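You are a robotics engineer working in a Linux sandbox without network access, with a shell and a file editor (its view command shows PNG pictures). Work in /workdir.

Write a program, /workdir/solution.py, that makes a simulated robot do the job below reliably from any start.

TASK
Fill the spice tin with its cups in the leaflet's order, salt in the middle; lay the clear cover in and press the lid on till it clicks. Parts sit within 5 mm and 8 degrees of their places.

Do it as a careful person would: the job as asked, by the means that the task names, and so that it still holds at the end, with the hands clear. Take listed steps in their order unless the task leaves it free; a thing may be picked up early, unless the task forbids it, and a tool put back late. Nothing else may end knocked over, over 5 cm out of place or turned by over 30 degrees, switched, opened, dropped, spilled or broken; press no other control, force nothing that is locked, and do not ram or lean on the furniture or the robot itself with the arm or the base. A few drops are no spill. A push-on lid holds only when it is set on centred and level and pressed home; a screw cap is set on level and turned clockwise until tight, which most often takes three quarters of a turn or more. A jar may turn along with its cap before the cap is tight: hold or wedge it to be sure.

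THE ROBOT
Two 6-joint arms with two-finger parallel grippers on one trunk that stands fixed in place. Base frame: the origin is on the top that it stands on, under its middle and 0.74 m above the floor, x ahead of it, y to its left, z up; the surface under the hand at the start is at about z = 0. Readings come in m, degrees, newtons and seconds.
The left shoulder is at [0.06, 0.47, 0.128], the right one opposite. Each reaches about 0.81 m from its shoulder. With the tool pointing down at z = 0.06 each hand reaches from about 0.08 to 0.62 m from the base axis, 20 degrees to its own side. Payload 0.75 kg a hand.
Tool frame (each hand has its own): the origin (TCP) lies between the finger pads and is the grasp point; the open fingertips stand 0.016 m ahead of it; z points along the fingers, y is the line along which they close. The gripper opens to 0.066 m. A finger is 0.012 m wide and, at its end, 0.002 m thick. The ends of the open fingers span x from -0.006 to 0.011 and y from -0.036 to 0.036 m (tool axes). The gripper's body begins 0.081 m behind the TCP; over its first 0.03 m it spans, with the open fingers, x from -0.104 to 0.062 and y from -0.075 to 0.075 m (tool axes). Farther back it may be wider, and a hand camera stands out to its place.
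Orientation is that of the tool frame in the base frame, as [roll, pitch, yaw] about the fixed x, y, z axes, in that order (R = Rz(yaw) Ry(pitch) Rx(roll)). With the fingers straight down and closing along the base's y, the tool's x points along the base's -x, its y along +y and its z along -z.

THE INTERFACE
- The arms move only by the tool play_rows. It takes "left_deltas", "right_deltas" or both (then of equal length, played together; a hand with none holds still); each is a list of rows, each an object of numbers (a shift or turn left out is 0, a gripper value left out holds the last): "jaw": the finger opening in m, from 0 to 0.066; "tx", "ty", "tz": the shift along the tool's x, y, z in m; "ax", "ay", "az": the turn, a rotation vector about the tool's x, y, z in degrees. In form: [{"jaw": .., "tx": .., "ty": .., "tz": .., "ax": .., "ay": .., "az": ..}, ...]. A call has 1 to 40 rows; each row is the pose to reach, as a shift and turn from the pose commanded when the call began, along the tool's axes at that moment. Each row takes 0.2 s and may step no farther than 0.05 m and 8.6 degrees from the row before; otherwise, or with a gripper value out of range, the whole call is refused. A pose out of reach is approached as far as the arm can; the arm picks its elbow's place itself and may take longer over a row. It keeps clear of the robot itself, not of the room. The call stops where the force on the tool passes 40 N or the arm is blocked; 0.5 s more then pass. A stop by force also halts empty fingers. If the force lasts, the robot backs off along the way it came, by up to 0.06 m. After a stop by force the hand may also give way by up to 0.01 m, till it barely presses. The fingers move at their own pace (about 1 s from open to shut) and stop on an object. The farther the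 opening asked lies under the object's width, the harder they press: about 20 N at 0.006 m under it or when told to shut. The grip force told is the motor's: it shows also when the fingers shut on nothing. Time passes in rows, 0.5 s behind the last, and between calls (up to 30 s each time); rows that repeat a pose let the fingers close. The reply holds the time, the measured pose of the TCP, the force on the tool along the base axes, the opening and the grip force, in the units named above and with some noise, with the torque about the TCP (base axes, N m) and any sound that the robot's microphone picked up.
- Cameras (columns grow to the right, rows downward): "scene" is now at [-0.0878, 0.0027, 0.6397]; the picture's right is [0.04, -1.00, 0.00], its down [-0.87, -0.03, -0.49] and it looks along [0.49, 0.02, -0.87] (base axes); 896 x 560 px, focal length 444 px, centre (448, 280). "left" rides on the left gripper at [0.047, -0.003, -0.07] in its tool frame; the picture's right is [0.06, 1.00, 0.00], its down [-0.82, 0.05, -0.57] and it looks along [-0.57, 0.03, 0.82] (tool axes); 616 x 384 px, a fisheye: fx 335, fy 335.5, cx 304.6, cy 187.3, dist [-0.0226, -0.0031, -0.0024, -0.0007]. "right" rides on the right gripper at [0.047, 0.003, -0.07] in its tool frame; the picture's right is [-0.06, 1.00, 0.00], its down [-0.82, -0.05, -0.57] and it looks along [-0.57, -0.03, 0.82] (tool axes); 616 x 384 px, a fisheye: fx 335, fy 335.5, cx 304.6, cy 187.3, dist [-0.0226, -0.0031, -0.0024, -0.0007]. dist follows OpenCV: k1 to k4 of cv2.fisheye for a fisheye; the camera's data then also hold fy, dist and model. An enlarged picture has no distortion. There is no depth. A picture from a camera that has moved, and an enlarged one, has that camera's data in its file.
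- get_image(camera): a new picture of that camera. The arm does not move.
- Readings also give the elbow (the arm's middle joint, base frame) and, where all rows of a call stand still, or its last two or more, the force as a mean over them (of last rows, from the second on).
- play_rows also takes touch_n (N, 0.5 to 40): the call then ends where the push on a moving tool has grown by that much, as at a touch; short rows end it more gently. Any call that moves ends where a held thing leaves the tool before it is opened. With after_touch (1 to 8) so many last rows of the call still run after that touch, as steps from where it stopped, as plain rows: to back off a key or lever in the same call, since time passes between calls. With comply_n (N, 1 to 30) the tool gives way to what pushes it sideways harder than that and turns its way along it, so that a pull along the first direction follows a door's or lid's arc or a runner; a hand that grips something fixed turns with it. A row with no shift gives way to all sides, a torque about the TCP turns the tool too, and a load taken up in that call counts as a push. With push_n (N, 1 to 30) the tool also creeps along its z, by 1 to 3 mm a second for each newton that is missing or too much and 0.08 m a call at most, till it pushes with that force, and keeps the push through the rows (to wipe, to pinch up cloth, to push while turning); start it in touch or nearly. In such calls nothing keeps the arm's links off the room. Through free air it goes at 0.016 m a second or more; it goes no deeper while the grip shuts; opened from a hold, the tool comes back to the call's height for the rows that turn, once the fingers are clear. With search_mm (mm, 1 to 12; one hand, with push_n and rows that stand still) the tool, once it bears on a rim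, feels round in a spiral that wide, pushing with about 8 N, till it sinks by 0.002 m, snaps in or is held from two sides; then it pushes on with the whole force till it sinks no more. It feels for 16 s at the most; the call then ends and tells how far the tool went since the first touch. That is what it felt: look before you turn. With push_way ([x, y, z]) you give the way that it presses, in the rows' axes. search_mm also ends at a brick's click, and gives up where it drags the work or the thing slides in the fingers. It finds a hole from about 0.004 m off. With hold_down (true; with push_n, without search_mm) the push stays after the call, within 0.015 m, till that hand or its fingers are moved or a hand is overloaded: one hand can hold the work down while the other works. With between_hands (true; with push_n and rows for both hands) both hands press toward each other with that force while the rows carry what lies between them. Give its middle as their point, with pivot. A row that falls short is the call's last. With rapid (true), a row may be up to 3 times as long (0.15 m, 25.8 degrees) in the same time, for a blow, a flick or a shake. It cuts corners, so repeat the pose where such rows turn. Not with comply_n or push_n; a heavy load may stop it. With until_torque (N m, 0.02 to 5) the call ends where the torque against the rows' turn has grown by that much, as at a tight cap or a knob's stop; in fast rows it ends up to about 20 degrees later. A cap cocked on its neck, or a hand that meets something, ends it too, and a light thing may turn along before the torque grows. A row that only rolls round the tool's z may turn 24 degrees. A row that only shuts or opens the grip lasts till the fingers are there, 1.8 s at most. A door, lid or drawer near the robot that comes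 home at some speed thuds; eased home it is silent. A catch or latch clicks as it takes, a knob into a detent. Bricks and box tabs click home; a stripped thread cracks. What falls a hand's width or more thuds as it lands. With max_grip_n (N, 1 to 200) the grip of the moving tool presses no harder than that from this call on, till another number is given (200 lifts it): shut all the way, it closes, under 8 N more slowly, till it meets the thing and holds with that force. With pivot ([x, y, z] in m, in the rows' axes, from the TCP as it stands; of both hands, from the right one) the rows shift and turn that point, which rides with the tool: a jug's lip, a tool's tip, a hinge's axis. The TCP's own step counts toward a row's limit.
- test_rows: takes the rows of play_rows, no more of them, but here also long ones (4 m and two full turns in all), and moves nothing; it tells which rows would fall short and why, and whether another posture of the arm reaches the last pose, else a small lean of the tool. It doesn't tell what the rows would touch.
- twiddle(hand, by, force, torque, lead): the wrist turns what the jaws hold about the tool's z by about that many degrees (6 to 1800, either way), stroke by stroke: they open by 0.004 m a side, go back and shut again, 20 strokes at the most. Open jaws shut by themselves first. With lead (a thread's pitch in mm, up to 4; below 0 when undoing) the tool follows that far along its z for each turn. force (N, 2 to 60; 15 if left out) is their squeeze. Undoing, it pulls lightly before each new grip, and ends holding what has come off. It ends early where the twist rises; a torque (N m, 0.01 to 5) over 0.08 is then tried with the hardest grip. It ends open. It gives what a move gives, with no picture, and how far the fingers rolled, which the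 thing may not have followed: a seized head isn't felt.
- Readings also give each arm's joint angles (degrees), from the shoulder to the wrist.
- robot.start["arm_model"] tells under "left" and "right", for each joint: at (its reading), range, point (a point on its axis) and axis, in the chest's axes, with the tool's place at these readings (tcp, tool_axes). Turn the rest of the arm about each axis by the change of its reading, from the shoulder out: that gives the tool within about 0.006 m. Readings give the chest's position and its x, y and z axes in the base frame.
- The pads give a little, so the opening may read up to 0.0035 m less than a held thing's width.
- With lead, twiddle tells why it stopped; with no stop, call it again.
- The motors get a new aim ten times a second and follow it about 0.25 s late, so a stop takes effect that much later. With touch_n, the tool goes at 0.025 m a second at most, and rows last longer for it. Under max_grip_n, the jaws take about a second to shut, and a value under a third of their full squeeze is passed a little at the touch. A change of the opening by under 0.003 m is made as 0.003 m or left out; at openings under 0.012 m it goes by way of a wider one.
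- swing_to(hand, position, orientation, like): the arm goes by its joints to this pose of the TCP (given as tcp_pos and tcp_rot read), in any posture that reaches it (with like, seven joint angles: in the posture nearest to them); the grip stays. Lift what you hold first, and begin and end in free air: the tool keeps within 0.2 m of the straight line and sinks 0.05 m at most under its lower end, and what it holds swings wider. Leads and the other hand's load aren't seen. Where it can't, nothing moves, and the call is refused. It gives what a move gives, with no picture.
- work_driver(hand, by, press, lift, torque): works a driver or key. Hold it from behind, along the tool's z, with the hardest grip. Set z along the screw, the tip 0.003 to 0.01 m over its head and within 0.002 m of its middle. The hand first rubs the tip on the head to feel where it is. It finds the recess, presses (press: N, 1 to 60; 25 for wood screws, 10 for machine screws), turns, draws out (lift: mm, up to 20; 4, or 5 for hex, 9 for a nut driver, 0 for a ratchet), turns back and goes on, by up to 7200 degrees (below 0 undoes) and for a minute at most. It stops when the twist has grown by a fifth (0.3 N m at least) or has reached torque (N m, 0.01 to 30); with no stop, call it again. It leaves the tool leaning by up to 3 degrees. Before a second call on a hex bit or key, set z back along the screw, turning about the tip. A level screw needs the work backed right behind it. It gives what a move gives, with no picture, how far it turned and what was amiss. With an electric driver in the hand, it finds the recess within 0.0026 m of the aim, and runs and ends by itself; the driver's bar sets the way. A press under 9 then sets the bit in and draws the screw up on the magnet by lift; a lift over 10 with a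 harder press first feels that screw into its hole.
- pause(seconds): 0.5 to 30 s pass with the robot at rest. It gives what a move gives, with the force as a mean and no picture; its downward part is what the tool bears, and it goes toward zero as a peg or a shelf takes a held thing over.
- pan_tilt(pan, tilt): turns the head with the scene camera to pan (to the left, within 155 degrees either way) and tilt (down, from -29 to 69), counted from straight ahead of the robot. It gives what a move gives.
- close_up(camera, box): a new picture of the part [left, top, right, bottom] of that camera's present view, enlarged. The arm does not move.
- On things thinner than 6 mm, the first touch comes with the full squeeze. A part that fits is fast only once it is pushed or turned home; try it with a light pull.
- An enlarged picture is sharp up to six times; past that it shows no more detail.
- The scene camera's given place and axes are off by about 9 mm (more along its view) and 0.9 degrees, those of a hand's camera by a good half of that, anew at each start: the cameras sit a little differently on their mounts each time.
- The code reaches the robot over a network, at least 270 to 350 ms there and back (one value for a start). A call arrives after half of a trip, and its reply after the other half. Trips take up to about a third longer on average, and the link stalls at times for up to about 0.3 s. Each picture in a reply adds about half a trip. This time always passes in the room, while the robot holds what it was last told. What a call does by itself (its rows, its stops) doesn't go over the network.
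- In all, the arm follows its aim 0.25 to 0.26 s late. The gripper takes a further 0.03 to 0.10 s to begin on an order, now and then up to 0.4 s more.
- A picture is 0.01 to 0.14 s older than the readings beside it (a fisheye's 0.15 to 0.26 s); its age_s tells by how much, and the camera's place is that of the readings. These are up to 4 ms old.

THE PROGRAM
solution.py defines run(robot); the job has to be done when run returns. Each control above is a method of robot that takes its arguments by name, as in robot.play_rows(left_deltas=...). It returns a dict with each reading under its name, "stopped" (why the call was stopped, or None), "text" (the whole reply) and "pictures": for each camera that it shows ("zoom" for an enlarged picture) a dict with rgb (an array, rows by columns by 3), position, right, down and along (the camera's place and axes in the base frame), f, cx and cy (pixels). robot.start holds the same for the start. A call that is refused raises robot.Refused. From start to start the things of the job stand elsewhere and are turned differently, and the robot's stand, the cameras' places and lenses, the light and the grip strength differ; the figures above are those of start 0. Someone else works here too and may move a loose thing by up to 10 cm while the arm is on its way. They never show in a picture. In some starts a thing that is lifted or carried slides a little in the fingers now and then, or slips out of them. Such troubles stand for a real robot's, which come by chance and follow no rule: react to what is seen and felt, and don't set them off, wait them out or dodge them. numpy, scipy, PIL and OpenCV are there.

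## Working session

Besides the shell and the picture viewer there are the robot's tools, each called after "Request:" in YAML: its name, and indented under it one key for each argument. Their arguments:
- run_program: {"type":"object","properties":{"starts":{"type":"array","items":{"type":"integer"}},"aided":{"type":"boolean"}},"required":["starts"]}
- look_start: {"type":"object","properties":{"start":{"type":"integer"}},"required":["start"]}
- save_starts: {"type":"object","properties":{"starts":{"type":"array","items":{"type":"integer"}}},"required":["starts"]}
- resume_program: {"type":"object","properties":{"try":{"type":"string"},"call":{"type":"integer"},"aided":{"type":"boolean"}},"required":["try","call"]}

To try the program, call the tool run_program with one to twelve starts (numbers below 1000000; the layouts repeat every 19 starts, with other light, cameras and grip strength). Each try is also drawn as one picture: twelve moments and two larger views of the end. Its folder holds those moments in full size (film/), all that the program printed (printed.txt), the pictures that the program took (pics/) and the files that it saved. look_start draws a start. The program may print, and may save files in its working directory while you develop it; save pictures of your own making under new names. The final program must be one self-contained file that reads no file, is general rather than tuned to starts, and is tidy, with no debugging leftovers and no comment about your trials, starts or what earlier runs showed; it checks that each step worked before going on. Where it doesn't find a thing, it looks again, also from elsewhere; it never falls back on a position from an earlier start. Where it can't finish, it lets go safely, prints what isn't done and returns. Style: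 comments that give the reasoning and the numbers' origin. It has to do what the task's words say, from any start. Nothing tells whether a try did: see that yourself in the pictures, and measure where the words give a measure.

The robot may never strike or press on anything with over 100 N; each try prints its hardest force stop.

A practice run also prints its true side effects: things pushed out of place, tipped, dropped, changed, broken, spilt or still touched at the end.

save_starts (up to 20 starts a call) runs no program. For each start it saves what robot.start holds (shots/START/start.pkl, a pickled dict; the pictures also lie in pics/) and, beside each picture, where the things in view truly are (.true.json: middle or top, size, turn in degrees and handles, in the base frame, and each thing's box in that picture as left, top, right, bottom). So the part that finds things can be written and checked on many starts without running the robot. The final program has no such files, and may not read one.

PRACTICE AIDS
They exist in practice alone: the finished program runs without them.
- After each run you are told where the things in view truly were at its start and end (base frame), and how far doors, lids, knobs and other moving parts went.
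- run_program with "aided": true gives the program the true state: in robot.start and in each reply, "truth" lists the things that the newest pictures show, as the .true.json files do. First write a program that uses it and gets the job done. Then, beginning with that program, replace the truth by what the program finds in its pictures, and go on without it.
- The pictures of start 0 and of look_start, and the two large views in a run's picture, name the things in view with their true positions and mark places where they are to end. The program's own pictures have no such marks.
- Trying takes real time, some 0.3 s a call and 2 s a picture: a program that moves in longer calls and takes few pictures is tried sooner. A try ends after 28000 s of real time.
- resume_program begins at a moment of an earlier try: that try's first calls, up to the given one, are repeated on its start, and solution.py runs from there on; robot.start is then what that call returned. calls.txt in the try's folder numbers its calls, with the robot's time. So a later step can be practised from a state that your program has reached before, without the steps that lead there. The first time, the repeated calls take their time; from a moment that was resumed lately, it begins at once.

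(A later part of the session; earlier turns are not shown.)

```bash
cd /workdir; cat src/p1*.py src/p2*.py
```

```text
"""Fill the spice tin with its cups, lay the clear cover in and press the lid on.

All parts are round and of known size, so one picture of a rim gives a part's
whole pose.  The scene camera finds the parts and checks each step.  A hand's
camera measures a part before it is gripped, how it sits in the fingers, and
the tin before the part goes in.

Lengths are in m, angles in degrees.  Poses are 4 x 4 matrices in the "world":
the base frame as the scene camera sees it, levelled on the tin's rim.
"""
import copy
from collections import Counter
from dataclasses import dataclass, replace
from itertools import islice, product

import cv2
import numpy as np
from scipy.ndimage import gaussian_filter1d, maximum_filter
from scipy.optimize import least_squares, linear_sum_assignment
from scipy.spatial.transform import Rotation


class Trouble(Exception):
    """A step did not work; after a new look it may be tried again."""


# ---------------------------------------------------------------- geometry

X, Y, Z = np.eye(3)


def norm(v):
    return np.linalg.norm(v, axis=-1)


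def unit(v):
    return v / norm(v)[..., None]


def turn(vector):
    return Rotation.from_rotvec(vector, degrees=True).as_matrix()


def turn_of(matrix):
    return Rotation.from_matrix(matrix[:3, :3]).as_rotvec(degrees=True)


def spin(angles, axis):
    """The turn about an axis by one angle, or by each of several."""
    return turn(np.multiply.outer(angles, axis))


def toward(angle):
    """The level unit vector at this angle from the x axis."""
    a = np.radians(angle)
    return np.stack([np.cos(a), np.sin(a), 0 * a], -1)


def heading_of(v):
    return np.degrees(np.arctan2(v[..., 1], v[..., 0]))


def between(u, v):
    return np.degrees(np.arctan2(norm(np.cross(u, v)), u @ v))


def align(u, v):
    """The least turn that takes the unit vector u to v."""
    return turn(unit(np.cross(u, v) + 1e-12 * Y) * between(u, v))


def pose(position=(0, 0, 0), axes=np.eye(3)):
    T = np.tile(np.eye(4), axes.shape[:-2] + (1, 1))
    T[..., :3, :3], T[..., :3, 3] = axes, position
    return T


def about(pivot, axes):
    """The motion that turns about a point."""
    return pose(pivot - axes @ pivot, axes)


def apply(T, points):
    """Points moved by a pose, or by each of a stack of poses."""
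    shift = T[:, None, :3, 3] if T.ndim == 3 else T[:3, 3]
    return points @ T[..., :3, :3].swapaxes(-1, -2) + shift


inverse = np.linalg.inv


def down(heading, lean=0):
    """Tool axes with the fingers down.  The hand camera looks along the
    heading; a positive lean points the fingers that way, the wrist behind."""
    return spin(heading, Z) @ spin(180 - lean, Y)


# ---------------------------------------------------------------- the parts

@dataclass(frozen=True)
class Shape:
    height: float
    radius: float
    grip_width: float
    least: float        # the least quality of a fit that shows it; the clear cover is faint
    rings: tuple        # circles seen from above: depth under the top, inner and outer radius
    wall: tuple = ()    # radius and depth of a cylinder that shows under the top


# Sizes of this tin set, measured in close-ups.  Cover and lid are held by their knobs.
TIN = Shape(0.062, 0.0915, 0, 0.45, ((0, 0.0889, 0.0915),))
CUP = Shape(0.038, 0.0285, 0.057, 0.32, ((0, 0.027, 0.0285),), (0.0278, 0.0365))
COVER = Shape(0.018, 0.0874, 0.016, 0.25, ((0, 0.008, 0.008), (0.015, 0.0874, 0.0874)), (0.008, 0.015))
LID = Shape(0.034, 0.092, 0.028, 0.33, ((0, 0.014, 0.014), (0.024, 0.0748, 0.0748), (0.024, 0.092, 0.092)))
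LID_SKIRT = 0.007       # how far the shut lid reaches into the tin
TIN_BORE = TIN.rings[0][1]
TIN_FLOOR = 0.004
RING = (TIN_BORE + CUP.radius) / 2      # halfway between the middle cup and the wall
BOARD_HALF = np.array([0.155, 0.34])
BOARD_TOP = 0.012
LEAFLET_HALF = 0.22     # it stands behind the board's middle
FALLEN = 40             # a cup that leans by more lies on its side, or on its head


@dataclass(frozen=True)
class Part:
    shape: Shape
    top: np.ndarray     # middle of its rim, or of its knob's top
    axis: np.ndarray

    @property
    def foot(self):
        return self.top - self.shape.height * self.axis

    @property
    def middle(self):
        return (self.top + self.foot) / 2

    @property
    def tilt(self):
        return between(self.axis, Z)

    @property
    def lying(self):
        return FALLEN < self.tilt < 180 - FALLEN

    @property
    def lowest(self):
        return min(self.top[2], self.foot[2]) - self.shape.radius * norm(self.axis[:2])

    def flipped(self):
        return Part(self.shape, self.foot, -self.axis)

    def moved(self, T):
        return Part(self.shape, apply(T, self.top), T[:3, :3] @ self.axis)

    def circle(self, radius, depth=0, count=48):
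        spokes = toward(np.arange(count) * 360 / count) @ align(Z, self.axis).T
        return self.top - depth * self.axis + radius * spokes

    def opaque(self):
        """Points round each convex piece that hides what is behind it.  Of the tin only
        the rim is given; the lid is a steel ring round a window."""
        depth, _, outer = self.shape.rings[-1]
        pieces = []
        if self.shape is not TIN:
            pieces += [np.vstack([self.circle(self.shape.grip_width / 2, d) for d in (0, self.shape.height)])]
        if self.shape in (TIN, LID):
            inner, lower = (TIN_BORE - 0.001, 0.002) if self.shape is TIN else (LID.rings[1][1], LID.height)
            band = np.stack([self.circle(radius, d) for radius in (inner, outer) for d in (depth, lower)], 1)
            pieces += [np.vstack([band[k - 1], band[k]]) for k in range(len(band))]
        return pieces

    def gap(self, points, within=False):
        """How far the points are from the part; negative inside it.  The tin counts as solid or,
        from `within`, as a hole in something solid: so nothing can straddle its thin wall."""
        up = (points - self.top) @ self.axis
        out = norm(points - self.top - up[..., None] * self.axis)
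        gaps = []
        for depth, inner, outer in self.shape.rings:
            side = inner - out if within else out - outer
            above = np.maximum(up + depth, -up - self.shape.height)
            gaps.append(np.where((side > 0) & (above > 0), np.hypot(side, above), np.maximum(side, above)))
        return np.min(gaps, 0)

    def ring(self, depth, inner, outer, count):
        points = self.circle((inner + outer) / 2, depth, count)
        spokes = unit(points - points.mean(0))
        return Outline(points, np.cross(self.axis, spokes), spokes * (outer - inner) / 2)

    def outline(self, count=96):
        return Outline.join([self.ring(*ring, count if ring[2] > 0.02 else count // 3) for ring in self.shape.rings])

    def outline_from(self, eye):
        """A rim looks the same for two tilts; the wall's foot and sides tell them apart."""
        if not self.shape.wall:
            return self.outline()
        radius, depth = self.shape.wall
        foot = self.ring(depth, radius, radius, 96 if radius > 0.02 else 48)
        facing = ((foot.points - foot.points.mean(0)) * (eye - foot.points)).sum(1) > 0
        sides = [Outline.edge(point, point + 0.85 * depth * self.axis, 12)
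                 for point in foot.points[facing != np.roll(facing, 1)]]
        over = (eye - self.top) @ self.axis
        if over > 0:
            return Outline.join([self.outline(), foot.only(facing), *sides])
        # A fallen cup shows neither end, or the flat inside the bevel of its foot.
        flat = radius - (self.shape.height - depth)
        end = foot.only(facing) if over > -depth else self.ring(self.shape.height, flat, flat, 96)
        return Outline.join([self.outline().only(facing), end, *sides])


@dataclass(frozen=True)
class Outline:
    """Points on lines that show in a picture.  A line is a band, such as a rim's
    top, that reaches by `half` to either side; for a plain edge that is zero."""
    points: np.ndarray
    along: np.ndarray
    half: np.ndarray

    @staticmethod
    def join(lines):
        return Outline(*(np.vstack([getattr(line, name) for line in lines])
                         for name in ("points", "along", "half")))

    @staticmethod
    def edge(a, b, count):
        points = np.linspace(a, b, count + 2)[1:-1]
        return Outline(points, np.tile(unit(points[1] - points[0]), (count, 1)), 0 * points)

    def only(self, keep):
        return Outline(self.points[keep], self.along[keep], self.half[keep])

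    def moved(self, T):
        return Outline(apply(T, self.points), self.along @ T[:3, :3].T, self.half @ T[:3, :3].T)


# ---------------------------------------------------------------- pictures

class View:
    """A picture and the pose of its camera."""

    def __init__(self, picture, place):
        self.place = place
        self.focal = np.array([picture["f"], picture.get("fy", picture["f"])])
        self.centre = np.array([picture["cx"], picture["cy"]]) - 0.5   # OpenCV counts from pixel middles
        self.fisheye = picture["dist"] if picture.get("model") == "fisheye" else None
        self.image = cv2.GaussianBlur(picture["rgb"].astype(np.float32), (0, 0), 0.7)

    @staticmethod
    def given_place(picture):
        axes = np.array([picture["right"], picture["down"], picture["along"]]).T
        return pose(picture["position"], Rotation.from_matrix(axes).as_matrix())

    @property
    def eye(self):
        return self.place[:3, 3]

    def project(self, points):
        p = (points - self.eye) @ self.place[:3, :3]
        if self.fisheye is None:
            return p[..., :2] / p[..., 2:] * self.focal + self.centre
        off = norm(p[..., :2]) + 1e-12
        angle = np.minimum(np.arctan2(off, p[..., 2]), 1.4)   # the polynomial folds back farther out
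        bent = angle * np.polyval([*self.fisheye[::-1], 1], angle ** 2)
        return p[..., :2] * (bent / off)[..., None] * self.focal + self.centre

    def sample(self, pixels):
        """Colours at a 2-D array of pixels; NaN outside the picture and where it is masked."""
        u = pixels.astype(np.float32)
        return cv2.remap(self.image, u[..., 0], u[..., 1], cv2.INTER_LINEAR,
                         borderMode=cv2.BORDER_CONSTANT, borderValue=(np.nan,) * 3)

    def colours(self, points):
        return self.sample(self.project(points)[None])[0]

    def mask(self, *bodies):
        """Blank out what the convex bodies round these sets of points hide, and 3 pixels more."""
        hidden = np.zeros(self.image.shape[:2], np.uint8)
        for points in bodies:
            cv2.fillConvexPoly(hidden, cv2.convexHull(np.rint(self.project(points)).astype(np.int32)), 1)
        self.image[cv2.dilate(hidden, np.ones((7, 7))) > 0] = np.nan


def grain(colours):
    """Camera noise grows with the root of the brightness; this is 1 at a middle grey."""
    return np.sqrt(colours.mean(-1, keepdims=True) + 20) / 10


def contrast(colour_steps):
    return np.nan_to_num(norm(colour_steps)) / np.sqrt(3)


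PIXEL_STEP = 0.5
FULL_SUPPORT = 1.6      # what a point gets from a sharp edge at each side of its band


def edges_across(view, pixels, normals, reach):
    """Edges that cross short lines through the pixels squarely: for each the
    line's index, the place along it, and a weight from 0 to 1."""
    places = np.arange(-reach, reach + 1e-6, PIXEL_STEP)
    lines = pixels[:, None] + places[None, :, None] * normals[:, None]
    sideways = 1.2 * normals[:, None, ::-1] * [1, -1]
    left, middle, right = (view.sample(lines + k * sideways) for k in (-1, 0, 1))
    mean = (left + middle + right) / 3
    slope = np.gradient(mean, PIXEL_STEP, axis=1) / grain(mean)
    across, along = contrast(slope), contrast((right - left) / 2.4 / grain(mean))
    before, here, after = across[:, :-2], across[:, 1:-1], across[:, 2:]
    # 1.2 grey levels a pixel is just over the noise.
    i, j = np.nonzero((here > before) & (here >= after) & (before > 0) & (after > 0)
                      & (here > 1.2) & (along[:, 1:-1] < 0.5 * here + 0.5))
    a, b, c = before[i, j], here[i, j], after[i, j]
    peak = places[j + 1] + PIXEL_STEP * 0.5 * (a - c) / (a - 2 * b + c)
    return i, peak, b / (b + 3)


def likely_steps(slopes, index, offset, weight, x, span):
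    """Steps in a fit's unknowns x that take many points on to edges, as (score, step,
    support).  A step moves the points by slopes @ step; edge k lies offset[k] pixels
    from point index[k].  Steps are drawn through random picks of edges, and refined."""
    count, free = slopes.shape
    rows = slopes[index]
    tolerance = max(0.6, span / 14)
    steps = np.zeros((1, free))
    if span > 3:
        bins = int(2 * span / PIXEL_STEP) + 3

        def bin_of(value):
            return np.clip(np.rint((value + span) / PIXEL_STEP).astype(int) + 1, 0, bins - 1)

        votes = np.zeros((count, bins))
        np.add.at(votes, (index, bin_of(offset)), weight)
        blur = tolerance / PIXEL_STEP
        votes = np.minimum(2.5 * blur * gaussian_filter1d(votes, blur, axis=1, mode="constant"), FULL_SUPPORT)
        chance = votes[index, bin_of(offset)] ** 2 * weight
        picks = np.random.default_rng(0).choice(len(index), (1000, free), p=chance / chance.sum())
        A = rows[picks].transpose(0, 2, 1) / tolerance
        drawn = np.linalg.solve(A @ A.transpose(0, 2, 1) + np.eye(free),
                                A @ offset[picks][..., None] / tolerance - x[:, None])[..., 0]
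        scores = votes[np.arange(count), bin_of(drawn @ slopes.T)].sum(1) - ((x + drawn) ** 2).sum(1) / 2
        steps = np.vstack([steps, drawn[np.argsort(-scores)[:24:2]]])
    for width in tolerance * np.array([2, 1.5, 1, 1, 1, 1]):
        agree = weight * np.exp(-((offset - steps @ rows.T) / width) ** 2 / 2)
        weighted = rows.T * agree[:, None] / width ** 2
        steps = np.linalg.solve(weighted @ rows + np.eye(free), (weighted @ offset - x)[..., None])[..., 0]
    supports = [np.minimum(np.bincount(index, row, count), FULL_SUPPORT) for row in agree]
    return [(support.sum() - ((x + step) ** 2).sum() / 2, step, support) for step, support in zip(steps, supports)]


def fit(view, outline, pivot, doubt, reach, axes=np.eye(3), rivals=4):
    """The rigid motion that takes the outline on to the picture's edges, and its
    quality: the points' mean support by edges, from 0 to 1.

    doubt: how far it may be off (one sigma), as three shifts along the axes and
    three turns about them.  reach: how far to look, in pixels.  Each round looks
    nearer.  A near miss, such as the spice's edge taken for the rim, scores well
    from afar; so several rivals, and the guess itself, stay in the running.
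    """
    basis = (np.kron(np.eye(2), axes) * doubt)[:, np.array(doubt) > 0]
    guess = np.zeros(basis.shape[1])

    def motion(x):
        step = basis @ x
        return pose(step[:3]) @ about(pivot, turn(step[3:]))

    def pixels(x, offset=0):
        return view.project(apply(motion(x), outline.points + offset))

    def normals_at(x):
        return unit(pixels(x, 1e-5 * outline.along) - pixels(x) + 1e-12)[:, ::-1] * [1, -1]

    def improve(x, span):
        middle, normals = pixels(x), normals_at(x)
        half = ((pixels(x, outline.half) - middle) * normals).sum(1)
        slopes = np.stack([((pixels(x + 1e-3 * e) - middle) * normals).sum(1) * 1e3 for e in np.eye(len(x))], 1)
        i, place, weight = edges_across(view, middle, normals, np.ceil(span + abs(half).max() + 2))
        # An edge may be either side of a band.  Steel mirrors its surroundings, so the band may be
        # light or dark; but its outer side, against the room, shows more surely than its inner.
        index, offset, weight = np.r_[i, i], np.r_[place - half[i], place + half[i]], np.r_[weight, 0.7 * weight]
        near = abs(offset) <= span
        if near.sum() < 10:
            return [(-np.inf, x, 0 * half, middle)]
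        return [(score, x + step, support, middle + normals * (slopes @ step)[:, None]) for score, step, support
                in likely_steps(slopes, index[near], offset[near], weight[near], x, span)]

    best = []
    for span in [reach / 2.5 ** k for k in range(4) if reach / 2.5 ** k > 3] + [3, 2]:
        starts = [entry[1] for entry in best] + ([guess] if span > 2 else [])
        best = []
        for entry in sorted((entry for x in starts for entry in improve(x, span)), key=lambda entry: -entry[0]):
            if len(best) < rivals and all(norm(entry[3] - other[3]).mean() > max(0.5, span / 20) for other in best):
                best.append(entry)
    _, x, support, _ = best[0]
    seen = ~np.isnan(view.sample(pixels(x)[None])[0, :, 0])
    # An outline counts for less if it is mostly out of sight, or if its edges run one way only, as wood grain does.
    mean = support[seen].sum() / max(seen.sum(), 0.25 * len(seen))
    shares = (normals_at(x)[seen] @ toward(np.arange(0, 180, 22.5))[:, :2].T) ** 2
    weakest = (support[seen] @ shares / (shares.sum(0) + 1e-9)).min()
    return motion(x), np.sqrt(mean * min(weakest, mean)) / FULL_SUPPORT


def past(tin, eye, points):
    """Which points the tin's wall does not hide."""
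    share = np.maximum((tin.top[2] - points[:, 2]) / (eye[2] - points[:, 2]), 0)
    rays = points + np.linspace(0, 1, 8)[:, None, None] * share[:, None] * (eye - points)
    radii = norm((rays - tin.top)[..., :2])
    return (radii.max(0) < TIN_BORE - 0.001) | (radii.min(0) > TIN.radius) | (share == 0)


def fit_part(view, part, shift, tilt, reach, tin=None):
    """The part where the picture shows it, and the fit's quality.  shift (one number or
    three) and tilt are the doubt; reach is in m at the part.  A tin may hide some of it."""
    outline = part.outline_from(view.eye)
    shown = past(tin, view.eye, outline.points) if tin else np.ones(len(outline.points), bool)
    if shown.mean() < 0.2:
        return part, 0
    axes = np.eye(3) if part.tilt < 45 else align(Z, part.axis)
    motion, quality = fit(view, outline.only(shown), part.top, [*np.broadcast_to(shift, 3), tilt, tilt, 0],
                          reach * view.focal[0] / norm(part.top - view.eye), axes)
    return part.moved(motion), quality * min(shown.mean() / 0.5, 1)


class TopView:
    """A picture laid out on a level plane, to search it for outlines."""
    CELL = 0.0015
    WAYS = 8

    def __init__(self, view, low, high, z):
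        self.eye, self.z, self.low = view.eye, z, np.array(low[:2])
        xs, ys = (np.arange(a, b, self.CELL) for a, b in zip(low[:2], high[:2]))
        self.grid = np.stack(np.broadcast_arrays(xs[:, None], ys[None], z), -1)
        image = view.sample(view.project(self.grid))
        dx, dy = np.gradient(image, axis=(0, 1)) / grain(image)
        # How sharp an edge runs each way, less the mean nearby: so wood grain
        # and chequered cloth, which have edges all over, count for little.
        self.edges = []
        for c, s, _ in toward(np.arange(self.WAYS) * 180 / self.WAYS):
            sharp = np.maximum(contrast(c * dy - s * dx) - 1.5 * contrast(c * dx + s * dy) - 0.5, 0)
            edge = cv2.dilate((sharp / (sharp + 3)).astype(np.float32), np.ones((2, 2)), anchor=(0, 0))
            edge = cv2.blur(edge, (2, 2))
            self.edges.append(edge - cv2.blur(edge, (17, 17)))

    def match(self, outline):
        """For each cell, how well the outline matches with its origin there.  Its
        lengthwise and crosswise lines must both match; a long edge alone is no match."""
        totals, counts = np.zeros((2, *self.grid.shape[:2])), np.zeros(2)
        eye = (self.eye[:2] - self.low) / self.CELL
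        sight = self.grid.mean((0, 1)) - self.eye
        for point, along in zip(outline.points, outline.along):
            way = int(np.rint(heading_of(along - along[2] / sight[2] * sight) / 180 * self.WAYS)) % self.WAYS
            scale = (self.eye[2] - self.z) / (self.eye[2] - self.z - point[2])   # parallax
            row, column = eye + (point[:2] / self.CELL - eye) * scale
            crosswise = int(1 <= 4 * way / self.WAYS < 3)
            counts[crosswise] += 1
            totals[crosswise] += cv2.warpAffine(self.edges[way], np.array([[scale, 0, column], [0, scale, row]]),
                                                self.grid.shape[1::-1],
                                                flags=cv2.INTER_NEAREST | cv2.WARP_INVERSE_MAP)
        means = totals / np.maximum(counts, 1)[:, None, None]
        return 0.75 * means.min(0) + 0.25 * means.max(0)

    def peaks(self, outlines, count):
        """The best matches of any of the outlines, as (score, place, which outline)."""
        scores = np.array([self.match(outline) for outline in outlines])
        best = scores.max(0)
        cells = np.argwhere((best == maximum_filter(best, 15)) & (best > 0))
        cells = sorted(map(tuple, cells), key=lambda cell: -best[cell])[:count]
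        return [(best[cell], self.grid[cell], scores[:, cell[0], cell[1]].argmax()) for cell in cells]


def search(view, shape, low, high, count, heights, axes=(Z,), doubt=(0.006, 4)):
    """Parts of this shape between two corners, with their top near one of the heights and
    their axis near one of the axes: the best `count` as (quality, part), the best first."""
    top_view = TopView(view, np.array(low[:2]) - shape.radius, np.array(high[:2]) + shape.radius, heights[0])
    guesses = [Part(shape, (z - heights[0]) * Z, axis) for z, axis in product(heights, axes)]
    found = []
    for _, place, which in top_view.peaks([guess.outline(36) for guess in guesses], count):
        part, quality = fit_part(view, guesses[which].moved(pose(place)), *doubt, doubt[0])
        found.append((quality, part))
    return sorted(found, key=lambda entry: -entry[0])


def leaning(tilts, ways):
    return [spin(tilt, toward(way)) @ Z for tilt in tilts for way in np.arange(ways) * 360 / ways]


def search_fallen(view, shape, point, reach):
    """Rough matches for a part that lies any way up within reach of a point, the best first."""
    centre = np.r_[point[:2], 0.05]
    top_view = TopView(view, centre - reach - shape.radius, centre + reach + shape.radius, centre[2])
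    axes = leaning([10, 20, 30], 12)
    if shape is CUP:    # most lie flat, and then look the same both ways round
        axes = leaning([22], 8) + leaning([45, 68], 16) + leaning([90], 48)[:24] + [-Z]
    found = []
    for rise, axis in product((-0.02, 0.005, 0.03), [Z] + axes):
        guess = Part(shape, rise * Z + shape.height / 2 * axis, axis)
        outline = guess.outline_from(view.eye - centre).only(slice(None, None, 3))
        found += [(score, guess.moved(pose(place))) for score, place, _ in top_view.peaks([outline], 3)]
    return [part for _, part in sorted(found, key=lambda entry: -entry[0])]
```

```bash
cd /workdir; cat src/p3*.py src/p4*.py
```

```text
# ---------------------------------------------------------------- the arms

WIDE_OPEN = 0.066
FINGER_END = 0.016      # along the tool's z
# The middle of the 10 mm of finger pad that hold a part, in tool axes.
PAD = np.array([0.0035, 0, 0.011])


def finger(opening, side, heights):
    """Corners of one finger's cross-sections at these heights over its end, in tool
    axes.  It is a wedge, 11 x 2 mm at its end; the slopes are from its silhouette."""
    inner = opening / 2 + 0.001
    return np.array([[x, side * y, FINGER_END - h] for h in heights
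                     for x in (-0.002 - 0.3 * h, 0.0087 + 0.225 * h)
                     for y in (inner, inner + 0.002 + 0.33 * h)])


def finger_points(opening):
    heights = np.r_[0:0.016:0.002, 0.016:0.066:0.005]
    return np.vstack([finger(opening, side, heights) for side in (1, -1)])


# Points on the gripper's rail, its camera, the bracket opposite and the wrist, in tool axes.
BODY = np.array([*product((-0.025, 0.025), np.linspace(-0.075, 0.075, 7), (-0.081, -0.11, -0.14)),
                 *product([0.062], (-0.022, 0.022), np.linspace(-0.062, -0.17, 5)),
                 *product([-0.105], (-0.022, 0.022), np.linspace(-0.09, -0.195, 5)),
                 *product((-0.03, 0.03), (-0.03, 0.03), (-0.17, -0.2, -0.23))])
CLEAR = BOARD_TOP + TIN.height + 0.016      # all sweeps of the hand keep over this height


def width_of(held):
    """How wide a part is between the fingers, given in tool axes."""
    return held.shape.height if abs(held.axis[1]) > 0.7 else held.shape.grip_width


def fingertip_outline(opening):
    """The three edges of each fingertip that the hand's camera sees against the room."""
    edges = []
    for side in (1, -1):
        y = side * (opening / 2 + 0.001)
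        back, front = np.array([-0.002, y, FINGER_END]), np.array([0.0087, y, FINGER_END])
        rib = front + side * 0.0015 * Y
        edges += [Outline.edge(back, front, 12),
                  Outline.edge(back, back + 0.014 * np.array([-0.17, 0, -1]), 12),
                  Outline.edge(rib, rib + 0.014 * np.array([0.225, side * 0.33, -1]), 12)]
    return Outline.join(edges)


class Linkage:
    """Kinematics of one arm: waist, shoulder, elbow and a three-axis wrist.
    The angles are the waist's heading, the upper arm's rise, the elbow's bend,
    and the wrist's roll, pitch and roll."""

    def __init__(self, model, chest):
        shoulder, elbow, wrist = np.array(model["point"])[[1, 3, 5]]
        self.shoulder = shoulder + chest
        self.upper, self.fore, self.hand = norm(np.diff([shoulder, elbow, wrist, model["tcp"]], axis=0))

    @staticmethod
    def _links(waist, rise, bend):
        upper = spin(waist, Z) @ spin(-rise, Y)
        return upper, upper @ spin(bend, Y)

    def pose_at(self, angles):
        upper, fore = self._links(*angles[:3])
        hand = fore @ Rotation.from_euler("XYX", angles[3:], degrees=True).as_matrix()
        return pose(self.shoulder + (self.upper * upper + self.fore * fore + self.hand * hand) @ X,
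                    hand @ spin(90, Y))

    def wrist(self, T):
        """The wrist's centre, counted from the shoulder."""
        return T[..., :3, 3] - self.hand * T[..., :3, 2] - self.shoulder

    def angles_at(self, T):
        w = self.wrist(T)
        cosine = (norm(w) ** 2 - self.upper ** 2 - self.fore ** 2) / (2 * self.upper * self.fore)
        bend = np.arccos(np.clip(cosine, -1, 1))
        rise = (np.arctan2(w[..., 2], norm(w[..., :2]))
                + np.arctan2(self.fore * np.sin(bend), self.upper + self.fore * np.cos(bend)))
        arm = [heading_of(w), np.degrees(rise), np.degrees(bend)]
        hand = self._links(*arm)[1].swapaxes(-1, -2) @ T[..., :3, :3] @ spin(-90, Y)
        return np.concatenate([np.stack(arm, -1), Rotation.from_matrix(hand).as_euler("XYX", degrees=True)], -1)

    def to_polar(self, T):
        """The wrist's heading and radius, the tool's height, and its yaw from that
        heading, its lean and its side tilt.  Straight lines in these keep a cup
        level and the wrist in reach, and never roll it through its stop."""
        w = self.wrist(T)
        axes = spin(-heading_of(w), Z) @ T[:3, :3] @ spin(180, Y)
        yaw, lean, tilt = Rotation.from_matrix(axes).as_euler("ZYX", degrees=True)
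        yaw -= 360 * np.rint((yaw + self.angles_at(T)[5]) / 360)    # round the way that the wrist rolls
        return np.r_[heading_of(w), norm(w[:2]), T[2, 3], yaw, lean, tilt]

    def from_polar(self, c):
        axes = spin(c[0], Z) @ Rotation.from_euler("ZYX", c[3:], degrees=True).as_matrix() @ spin(180, Y)
        hand = self.hand * axes[:, 2]
        height = c[2] - hand[2] - self.shoulder[2]
        radius = min(c[1], np.sqrt((self.upper + self.fore - 0.003) ** 2 - height ** 2))
        return pose(self.shoulder + radius * toward(c[0]) + height * Z + hand, axes)


class Arm:
    """One arm with its camera, steered by true poses in the world."""
    # A joint is taken to reverse only for more than its stick-slip jumps.
    DEADBAND = np.array([0.06, 0.3, 0.15, 0.1, 0.1, 0.2])
    # Feedback is bounded, so that a blocked hand presses with a few newtons only.
    TRIM_LIMIT = np.array([0.6, 1.2, 1.2, 1, 1, 1])

    def __init__(self, robot, side):
        self.robot, self.side = robot, side
        self.link = Linkage(robot.start["arm_model"][side], robot.start["chest position"])
        self.inward = -np.sign(self.link.shoulder[1])
        self.offsets, self.shift = np.zeros(6), np.zeros(3)     # true less read; see calibrate
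        self.calibrated = self.clicked = False
        self.way, self.trim = np.zeros(6), np.zeros(6)
        self.held = None                                        # the part in the fingers, in tool axes
        self.shunned = []                                       # poses at which something went wrong
        self.given_mount = inverse(self._take(robot.start)) @ View.given_place(robot.start["pictures"][side])
        self.mount = self.given_mount
        self.aim = self._likely_aim()

    def _take(self, reply):
        axes = Rotation.from_euler("xyz", reply[self.side + "_tcp_rot"], degrees=True).as_matrix()
        reading = pose(reply[self.side + "_tcp_pos"], axes)
        self.angles = self.link.angles_at(reading)
        self.opening = reply[self.side + "_opening"]
        self.push = reply[self.side + "_ft_force"][2]       # friction shows in it with up to 5 N
        return reading

    def _likely_aim(self):
        return self.link.pose_at(self.angles + self._lag(self.angles))

    def pose_at(self, angles):
        return pose(self.shift) @ self.link.pose_at(angles + self.offsets)

    def angles_at(self, T):
        return self.link.angles_at(pose(-self.shift) @ T) - self.offsets

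    @property
    def pose(self):
        return self.pose_at(self.angles)

    def strain(self, poses):
        """For each pose, how near it is to the arm's limits: 0 for easy, inf for out of reach."""
        waist, rise, bend, _, pitch, roll = self.angles_at(poses).T
        roll = abs(roll) + 6 / np.maximum(toward(pitch)[:, 1], 0.2)     # a straight wrist rolls far for a slight turn
        hand = apply(poses, np.vstack([BODY, PAD])) - self.shift - self.link.shoulder
        from_base = np.where(hand[..., 2] < 0.07, norm(hand[..., :2]), 1).min(1)
        # Value, where it begins to count, and limit.  The limits lie a little inside the joints'
        # ranges; the waist swings inward by 76 degrees, and the arm's own base is 0.11 m in radius.
        limits = [(-bend, -50, -18), (waist * self.inward, 66, 74.5), (-waist * self.inward, 20, 60),
                  (-rise, -20, -12), (bend, 130, 155), (pitch, 110, 122), (-pitch, -30, -15),
                  (roll, 66, 171), (-from_base, -0.16, -0.115)]
        shares = np.array([np.maximum(value - easy, 0) / (limit - easy) for value, easy, limit in limits])
        costs = np.where(shares.max(0) > 1, np.inf, (shares ** 2).sum(0))
        for T in self.shunned:
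            alike = (poses[:, :3, :3] * T[:3, :3]).sum((1, 2)) > 1 + 2 * np.cos(np.radians(25))
            costs += 2 * (alike & (norm(poses[:, :3, 3] - T[:3, 3]) < 0.1))
        return costs

    # ---- moving

    def _lag(self, angles):
        """How far the soft joints stay behind their aims: by the arm's weight, and
        by friction against the way they last turned.  Both grow with the radius."""
        radius = self.link.upper * toward(angles[1])[0] + self.link.fore * toward(angles[1] - angles[2])[0]
        sag = np.array([0, 2.7 * radius - 0.15, -0.5, 0, 0, 0])
        friction = np.array([0.18, 1.55 * radius, 0.42, 0.15, 0.25, 0.12])
        return sag + self.way * friction

    def play(self, aims, jaw=None, **options):
        """Command these poses in turn, in rows within the interface's limits."""
        steps = [self.aim]
        for aim in aims:
            start = steps[-1]
            change = inverse(start) @ aim
            shift, angle = change[:3, 3], turn_of(change)
            count = int(max(norm(shift) / 0.045, norm(angle) / 8.2)) + 1
            steps += [start @ pose(shift * k / count, turn(angle * k / count)) for k in range(1, count + 1)]
        for first in range(1, len(steps), 40):
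            chunk = steps[first:first + 40]
            rows = []
            for aim in chunk:
                change = inverse(self.aim) @ aim
                rows.append(dict(zip(("tx", "ty", "tz", "ax", "ay", "az"),
                                     map(float, np.r_[change[:3, 3], turn_of(change)]))))
                if jaw is not None:
                    rows[-1]["jaw"] = float(jaw)
            reply = self.robot.play_rows(**{self.side + "_deltas": rows}, **options)
            self._take(reply)
            self.clicked |= any(word in reply["text"].partition("heard:")[2] for word in ("snap", "click"))
            self.aim = chunk[-1]
            if reply["stopped"] or "out of reach" in reply["text"]:     # the later rows were not played
                self.aim = self._likely_aim()
                break
        return reply

    def follow(self, poses):
        """Pass through true poses, aiming ahead of each joint by its lag."""
        aims, turned_at = [], self.angles
        last_way = self.way
        # A joint without weight on it keeps its place best with its aim in the middle of its play.
        self.way = self.way * [0, 1, 1, 0, 0, 0]
        for T in poses:
            angles = self.angles_at(T)
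            turned = abs(angles - turned_at) > self.DEADBAND
            self.way = np.where(turned, np.sign(angles - turned_at), self.way)
            turned_at = np.where(turned, angles, turned_at)
            aims.append(self.link.pose_at(angles + self._lag(angles) + self.trim * (self.way == last_way)))
        self.trim = self.trim * (self.way == last_way)
        reply = self.play(aims)
        if reply["stopped"]:
            raise Trouble(f"the {self.side} arm was {reply['stopped']}")

    def step(self, T, pace=0.008):
        """A short straight move, by `pace` a row; what it misses by trims the next."""
        start = self.pose
        change = inverse(start) @ T
        count = int(max(norm(change[:3, 3]) / pace, norm(turn_of(change)) / 5)) + 1
        self.follow([start @ pose(change[:3, 3] * s, turn(turn_of(change) * s))
                     for s in np.arange(1, count + 1) / count])
        self.trim = np.clip(self.trim + 0.6 * (self.angles_at(T) - self.angles), -self.TRIM_LIMIT, self.TRIM_LIMIT)

    def ease(self, T, back=Z, aside=0.0012, stride=0.03):
        """Come down to a pose along the line from `back`, in steps that shrink, since the
        joints' friction lets each miss by some 3 mm in height.  Ends within `aside` of
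        the line if it can.  Returns the height left, which is large if the way was blocked."""
        point = PAD if self.held is None else self.held.foot

        def miss():
            off = apply(self.pose, point) - apply(T, point)
            return off[2] / back[2], norm(off - off[2] / back[2] * back)

        stalls = there = 0
        for _ in range(20):
            height, off_line = miss()
            there += height < 0.002
            if abs(height) < 0.002 and off_line < aside or there > 4:
                break
            left = max(min(0.3 * height, height - 0.005), height - stride, 0)
            self.step(pose(left * back) @ T)
            stalls = stalls + 1 if height > 0.002 and height - miss()[0] < 0.001 else 0
            if stalls > 2 or self.push > 10 and miss()[0] > left + 0.002:
                self.relax()    # blocked
                break
        return miss()[0]

    def press(self, force):
        """Press down till something clicks, or with this force.  The arm
        is a spring of about 1 N/mm, so its command is lowered bit by bit."""
        touching = self.aim
        for depth in np.arange(0.004, 0.08, 0.004):
            if self.clicked or self.push > force or self.play([pose(-depth * Z) @ touching])["stopped"]:
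                break
        self.relax()

    def relax(self):
        """Neither press nor pull: aim each joint at the middle of its play."""
        self.way, self.trim = np.zeros(6), np.zeros(6)
        self.play([self._likely_aim()])

    def sweep(self, start, end, upright=0):
        """Poses along a sweep round the shoulder that starts and ends gently, and does its rising
        early and its sinking late.  With `upright`, the hand straightens up on the way."""
        a, b = (self.link.to_polar(pose(-self.shift) @ T) for T in (start, end))
        length = np.hypot(np.radians(b[0] - a[0]) * max(a[1], b[1]), norm((b - a)[1:3]))
        count = int(max(length / 0.022, abs(b[0] + b[3] - a[0] - a[3]) / 5, norm((b - a)[4:]) / 4)) + 3
        poses = []
        for s in (1 - np.cos(np.pi * np.arange(1, count + 1) / count)) / 2:
            c = a + s * (b - a)
            c[2] = a[2] + (b[2] - a[2]) * (s ** 3 if b[2] < a[2] else 1 - (1 - s) ** 3)
            c[4:] *= 1 - upright * np.sin(np.pi * s)
            poses.append(pose(self.shift) @ self.link.from_polar(c))
        return poses

    def route(self, start, end):
        """Straight up till the whole hand is over the tin, across, and straight down."""
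        hand = np.vstack([BODY, finger_points(self.opening)])
        up, down_to = ([pose(rise * Z) @ T for rise in np.linspace(0, lift, int(np.ceil(lift / 0.012)) + 1)]
                       for T in (start, end) for lift in [max(CLEAR - apply(T, hand)[:, 2].min(), 0)])
        across = self.sweep(up[-1], down_to[-1])
        pitches = self.angles_at(np.array(across))[:, 4]
        if pitches.max() > 122 or pitches.min() < 12:       # the wrist cannot keep that lean all the way
            across = self.sweep(up[-1], down_to[-1], 1)
        return up[1:] + across + down_to[-2::-1]

    def travel(self, T):
        self.trim = np.zeros(6)
        self.follow(self.route(self.pose, T))
        miss = norm((self.pose - T)[:3, 3])
        if miss > 0.03:
            raise Trouble(f"the {self.side} arm stayed {miss * 1000:.0f} mm short of its goal")

    def rest_pose(self):
        """Straight ahead of its shoulder, the arm hides nothing from the scene camera."""
        return pose(self.link.shoulder * [1, 1, 0] + [0.25, 0, 0.21], down(0))

    def swing_to_rest(self):
        """A swing takes an absolute pose, so after it the command is known exactly."""
        rest = self.rest_pose()
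        try:
            self._take(self.robot.swing_to(
                hand=self.side, position=rest[:3, 3].tolist(), like=[0, -20, 0, 115, 0, 85, 0],
                orientation=Rotation.from_matrix(rest[:3, :3]).as_euler("xyz", degrees=True).tolist()))
            self.aim = rest
        except self.robot.Refused:
            self.travel(rest)

    def set_jaw(self, opening):
        self.play([self.aim], jaw=opening)

    def holds(self):
        """Whether the fingers still stand as wide as the part; the pads give by up to 3.5 mm."""
        if self.held is not None and self.opening < width_of(self.held) - 0.006:
            self.held = None
        return self.held is not None

    # ---- seeing

    def snap(self):
        picture = self.robot.get_image(camera=self.side)["pictures"][self.side]
        self.angles = self.link.angles_at(View.given_place(picture) @ inverse(self.given_mount))
        return picture

    def viewpoints(self, point, distance, wishes):
        """Easy poses that show a point from this far, each as near as it can be to a wished heading and lean."""
        ahead = heading_of(point - self.link.shoulder)
        headings, leans = np.array(list(product(ahead + np.arange(-120, 121, 10), range(-30, 21, 5)))).T
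        axes = down(headings, leans)
        sight = self.mount[:3, 3] + distance * (spin(8, Y) @ self.mount[:3, 2])     # a little over the fingertips
        poses = pose(point - axes @ sight, axes)
        good = (self.strain(poses) < 1.5) & (poses[:, 2, 3] > BOARD_TOP + TIN.height + 0.06)
        misses = [np.hypot(((headings - heading + 180) % 360 - 180) / 2, leans - lean) for heading, lean in wishes]
        return [poses[good][k] for k in dict.fromkeys(miss[good].argmin() for miss in misses if good.any())]

    def finger_pieces(self, T):
        """The fingers in short pieces, since the fisheye bends their edges."""
        return [apply(T, finger(self.opening, side, (height, height + 0.012)))
                for side in (1, -1) for height in np.arange(0, 0.07, 0.012)]

    def view(self, picture, angles, masked=True):
        """A picture taken at these joint readings, with the fingers masked out."""
        T = self.pose_at(angles)
        view = View(picture, T @ self.mount)
        if masked:
            view.mask(*self.finger_pieces(T))
        return view

    def look(self, masked=True):
        return self.view(self.snap(), self.angles, masked)


# ---------------------------------------------------------------- calibration

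def find_mount(arm, pictures):
    """Where the camera sits on the hand, from the fingertips.  They are black and
    keep their place, so the brightest of several pictures shows them cleanly."""
    view = View({**pictures[0], "rgb": np.max([picture["rgb"] for picture in pictures], 0)}, arm.given_mount)
    motion, quality = fit(view, fingertip_outline(arm.opening), view.eye,
                          [0.005, 0.005, 0.008, 0.5, 0.5, 0.5], 50, view.place[:3, :3], rivals=10)
    if quality < 0.4:
        raise Trouble(f"the {arm.side} fingertips were not made out")
    return inverse(motion) @ arm.given_mount


def solve_offsets(arm, tin, sightings):
    """Joint offsets, the shoulder's shift and the camera's turn that best explain
    the sightings: (joint readings, the tin in the camera's axes).  Returns the
    median miss.  The doubts follow the errors that the robot's description gives."""
    doubt = np.r_[1, 0.7, 0.7, 3, 2, 2.5, 0.015, 0.015, 0.008, 0.5, 0.5, 0.5]
    mount = arm.mount

    def misses(x):
        values = x * doubt
        arm.offsets, arm.shift = values[:6], values[6:9]
        arm.mount = about(PAD, turn(values[9:])) @ mount
        seen = [part.moved(arm.pose_at(angles) @ arm.mount) for angles, part in sightings]
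        return np.array([np.r_[part.top - tin.top, np.cross(part.axis, tin.axis)[:2]] for part in seen])

    noise = np.array([0.0007] * 3 + [np.radians(0.5)] * 2)

    def residuals(x):
        scaled = (misses(x) / noise).ravel()
        return np.r_[scaled / (1 + scaled ** 2 / 9) ** 0.25, x]     # a stray sighting counts for less

    return np.median(norm(misses(least_squares(residuals, np.zeros(len(doubt))).x)[:, :3]))


def calibrate(arm, tin):
    """The readings are some millimetres and degrees off the truth.  Look at the tin
    from several sides, and solve for the errors."""
    arm.offsets, arm.shift, arm.mount = np.zeros(6), np.zeros(3), arm.given_mount
    shots, sightings = [], []
    ahead = heading_of(tin.top - arm.link.shoulder)
    wishes = np.array([(0, 5), (65, -12), (110, -20), (-20, -20), (-65, -10), (-110, -20)]) + [ahead, 0]
    for T in arm.viewpoints(tin.top, 0.25, wishes):
        arm.travel(T)
        shots.append((arm.snap(), arm.angles))
    if not shots:
        raise Trouble(f"the {arm.side} hand cannot get round the tin to look at it")
    arm.mount = find_mount(arm, [picture for picture, _ in shots])
    heights = tin.top[2] + np.array([0, -0.008, 0.008, -0.016, 0.016])
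    for picture, angles in shots:
        view = arm.view(picture, angles)
        for quality, seen in search(view, TIN, tin.top - 0.06, tin.top + 0.06, 2, heights, doubt=(0.012, 4))[:1]:
            if quality > 0.45:
                sightings.append((angles, seen.moved(inverse(view.place))))
    if len(sightings) < 4:
        raise Trouble(f"the {arm.side} hand saw the tin only {len(sightings)} times")
    miss = solve_offsets(arm, tin, sightings)
    if miss > 0.002:
        raise Trouble(f"the {arm.side} hand's views of the tin disagree by {miss * 1000:.1f} mm")
    arm.calibrated = True


# ---------------------------------------------------------------- planning

HOVER = 0.06            # the hand looks at a part from this far back
CARRY_FOOT = 0.102      # carried parts clear the tin's rim by 28 mm
HEADINGS = np.arange(-180, 180, 5.0)


def hold(shape, lean, ahead, depth):
    """A part in tool axes, gripped across its axis.  The fingers lean against the axis,
    and the middle of their pads lies ahead of it and under the part's top by so much."""
    to_tool = down(0, lean).T
    return Part(shape, PAD + to_tool @ [-ahead, 0, depth], to_tool @ Z)


def holds_for(part):
    """The holds to choose from, each with what it costs.  A lean adds reach, keeps the fingers
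    off the tin's wall, and lets a fallen cup be stood up.  An offset or shallow grip keeps them
    off the next cups.  Where a lying cup leaves no room at its sides, it is taken by its ends."""
    if part.tilt > 180 - FALLEN:
        return [(held.flipped(), cost) for held, cost in holds_for(part.flipped())]
    holds = []
    for lean in [*range(-20, 36, 5), *range(-35, -136, -10), *range(45, 136, 10)]:
        if part.shape is not CUP:
            variants = {(0, 0.0055): 0}
        elif -20 <= lean <= 35:
            variants = {(0, 0.015): 0, (0, 0.01): 0.4, (0, 0.0065): 1, (0.003, 0.0055): 1.5, (-0.003, 0.0055): 1.5}
        else:
            variants = {(0.003 * np.sign(lean), depth): 1 for depth in (0.01, 0.019)}
        holds += [(hold(part.shape, lean, ahead, depth), cost + 0.5 * (lean < 0))    # the camera sees less then
                  for (ahead, depth), cost in variants.items()
                  if ahead * lean >= 0 and abs(abs(lean) - part.tilt) < 70]
    if part.shape is CUP and part.tilt > FALLEN:
        holds += [(Part(CUP, PAD + 0.018 * Z + CUP.height / 2 * axis, axis), 2) for axis in (Y, -Y)]
    return holds


def hand_for(part, held, heading):
    """The pose (or poses) of a hand that holds `held` just where `part` is."""
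    upright = spin(180 * (held.axis[2] > 0.7), Y) @ down(0)     # align is ill-defined for opposite vectors
    upright = align(upright @ held.axis, Z) @ upright
    axes = align(Z, part.axis) @ spin(heading, Z) @ upright
    return pose(part.top - axes @ held.top, axes)


class Stop:
    """One end of a move: the named part as it stands there, and what stands round it."""

    def __init__(self, scene, name, part, drops=(0,)):
        self.scene, self.name, self.part = scene, name, part
        self.drops = drops      # how far over its place it may be let go
        self.in_tin = part.shape is CUP and inside(scene.tin, part)
        # Where it is, at carrying height, on its way in or out.  It passes the tin's rim well inside it.
        level = part if part.tilt > FALLEN else replace(part, axis=Z)
        inward = 0.25 * self.in_tin * (scene.tin.middle - part.middle)
        self.above = level.moved(pose([*inward[:2], max(CARRY_FOOT - level.lowest, 0.02)]))

    def opening(self, held):
        """Between the cups in the tin there is room for 2 mm a side only; a fallen one is measured less well."""
        spare = 0.02 if not self.in_tin else 0.01 if self.part.lying else 0.004
        return min(width_of(held) + spare, WIDE_OPEN)

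    def gaps(self, points):
        """For each set of points, how near it comes to anything else."""
        return self.scene.gaps(self.name, self.part, points).min(1)

    def costs(self, arm, held, drop):
        """For each heading, how awkward it is to stand here with this hold."""
        poses = pose(drop * Z) @ hand_for(self.part, held, HEADINGS)
        hovers = poses @ pose(-HOVER * Z)
        slant = np.degrees(np.arccos(np.clip(-poses[:, 2, 2], -1, 1)))
        costs = np.maximum(arm.strain(poses), arm.strain(hand_for(self.above, held, HEADINGS)))
        costs += drop / 0.006 + (slant / 42) ** 2
        costs[np.isinf(arm.strain(hovers)) | (slant > 60)] = np.inf
        possible = np.isfinite(costs)
        if possible.any():
            gaps = np.minimum(self.gaps(apply(poses[possible], finger_points(self.opening(held)))),
                              self.gaps(np.hstack([apply(T[possible], BODY) for T in (poses, hovers)])) - 0.008)
            ample, least = (0.004, -0.001) if self.in_tin else (0.012, 0.001)
            tight = np.maximum(ample - gaps, 0) / (ample - least)
            costs[possible] += np.where(tight > 1, np.inf, 6 * tight ** 2)
        return costs

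    def best(self, arm, held):
        """The least cost of standing here with this hold, and its heading and drop."""
        costs = np.array([self.costs(arm, held, drop) for drop in self.drops])
        drop, heading = np.unravel_index(costs.argmin(), costs.shape)
        return costs.min(), HEADINGS[heading], self.drops[drop]

    def takes(self, arms, holds=None):
        """The ways to take the part from here, the easiest first."""
        takes = []
        for arm, (held, extra) in product(arms, holds or holds_for(self.part)):
            cost, heading, _ = self.best(arm, held)
            if np.isfinite(cost):
                takes.append(Take(cost + extra, self, arm, held, heading))
        return sorted(takes, key=lambda take: take.cost)

    def easiest(self, takes):
        """The take after which the part is put down here most easily, with the cost of both; or None."""
        chosen, least = None, np.inf
        for take in takes:
            if take.cost < least and (cost := take.cost + self.best(take.arm, take.held)[0]) < least:
                chosen, least = replace(take, cost=cost), cost
        return chosen


@dataclass
class Take:
    cost: float
    source: Stop
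    arm: Arm
    held: Part
    heading: float
```

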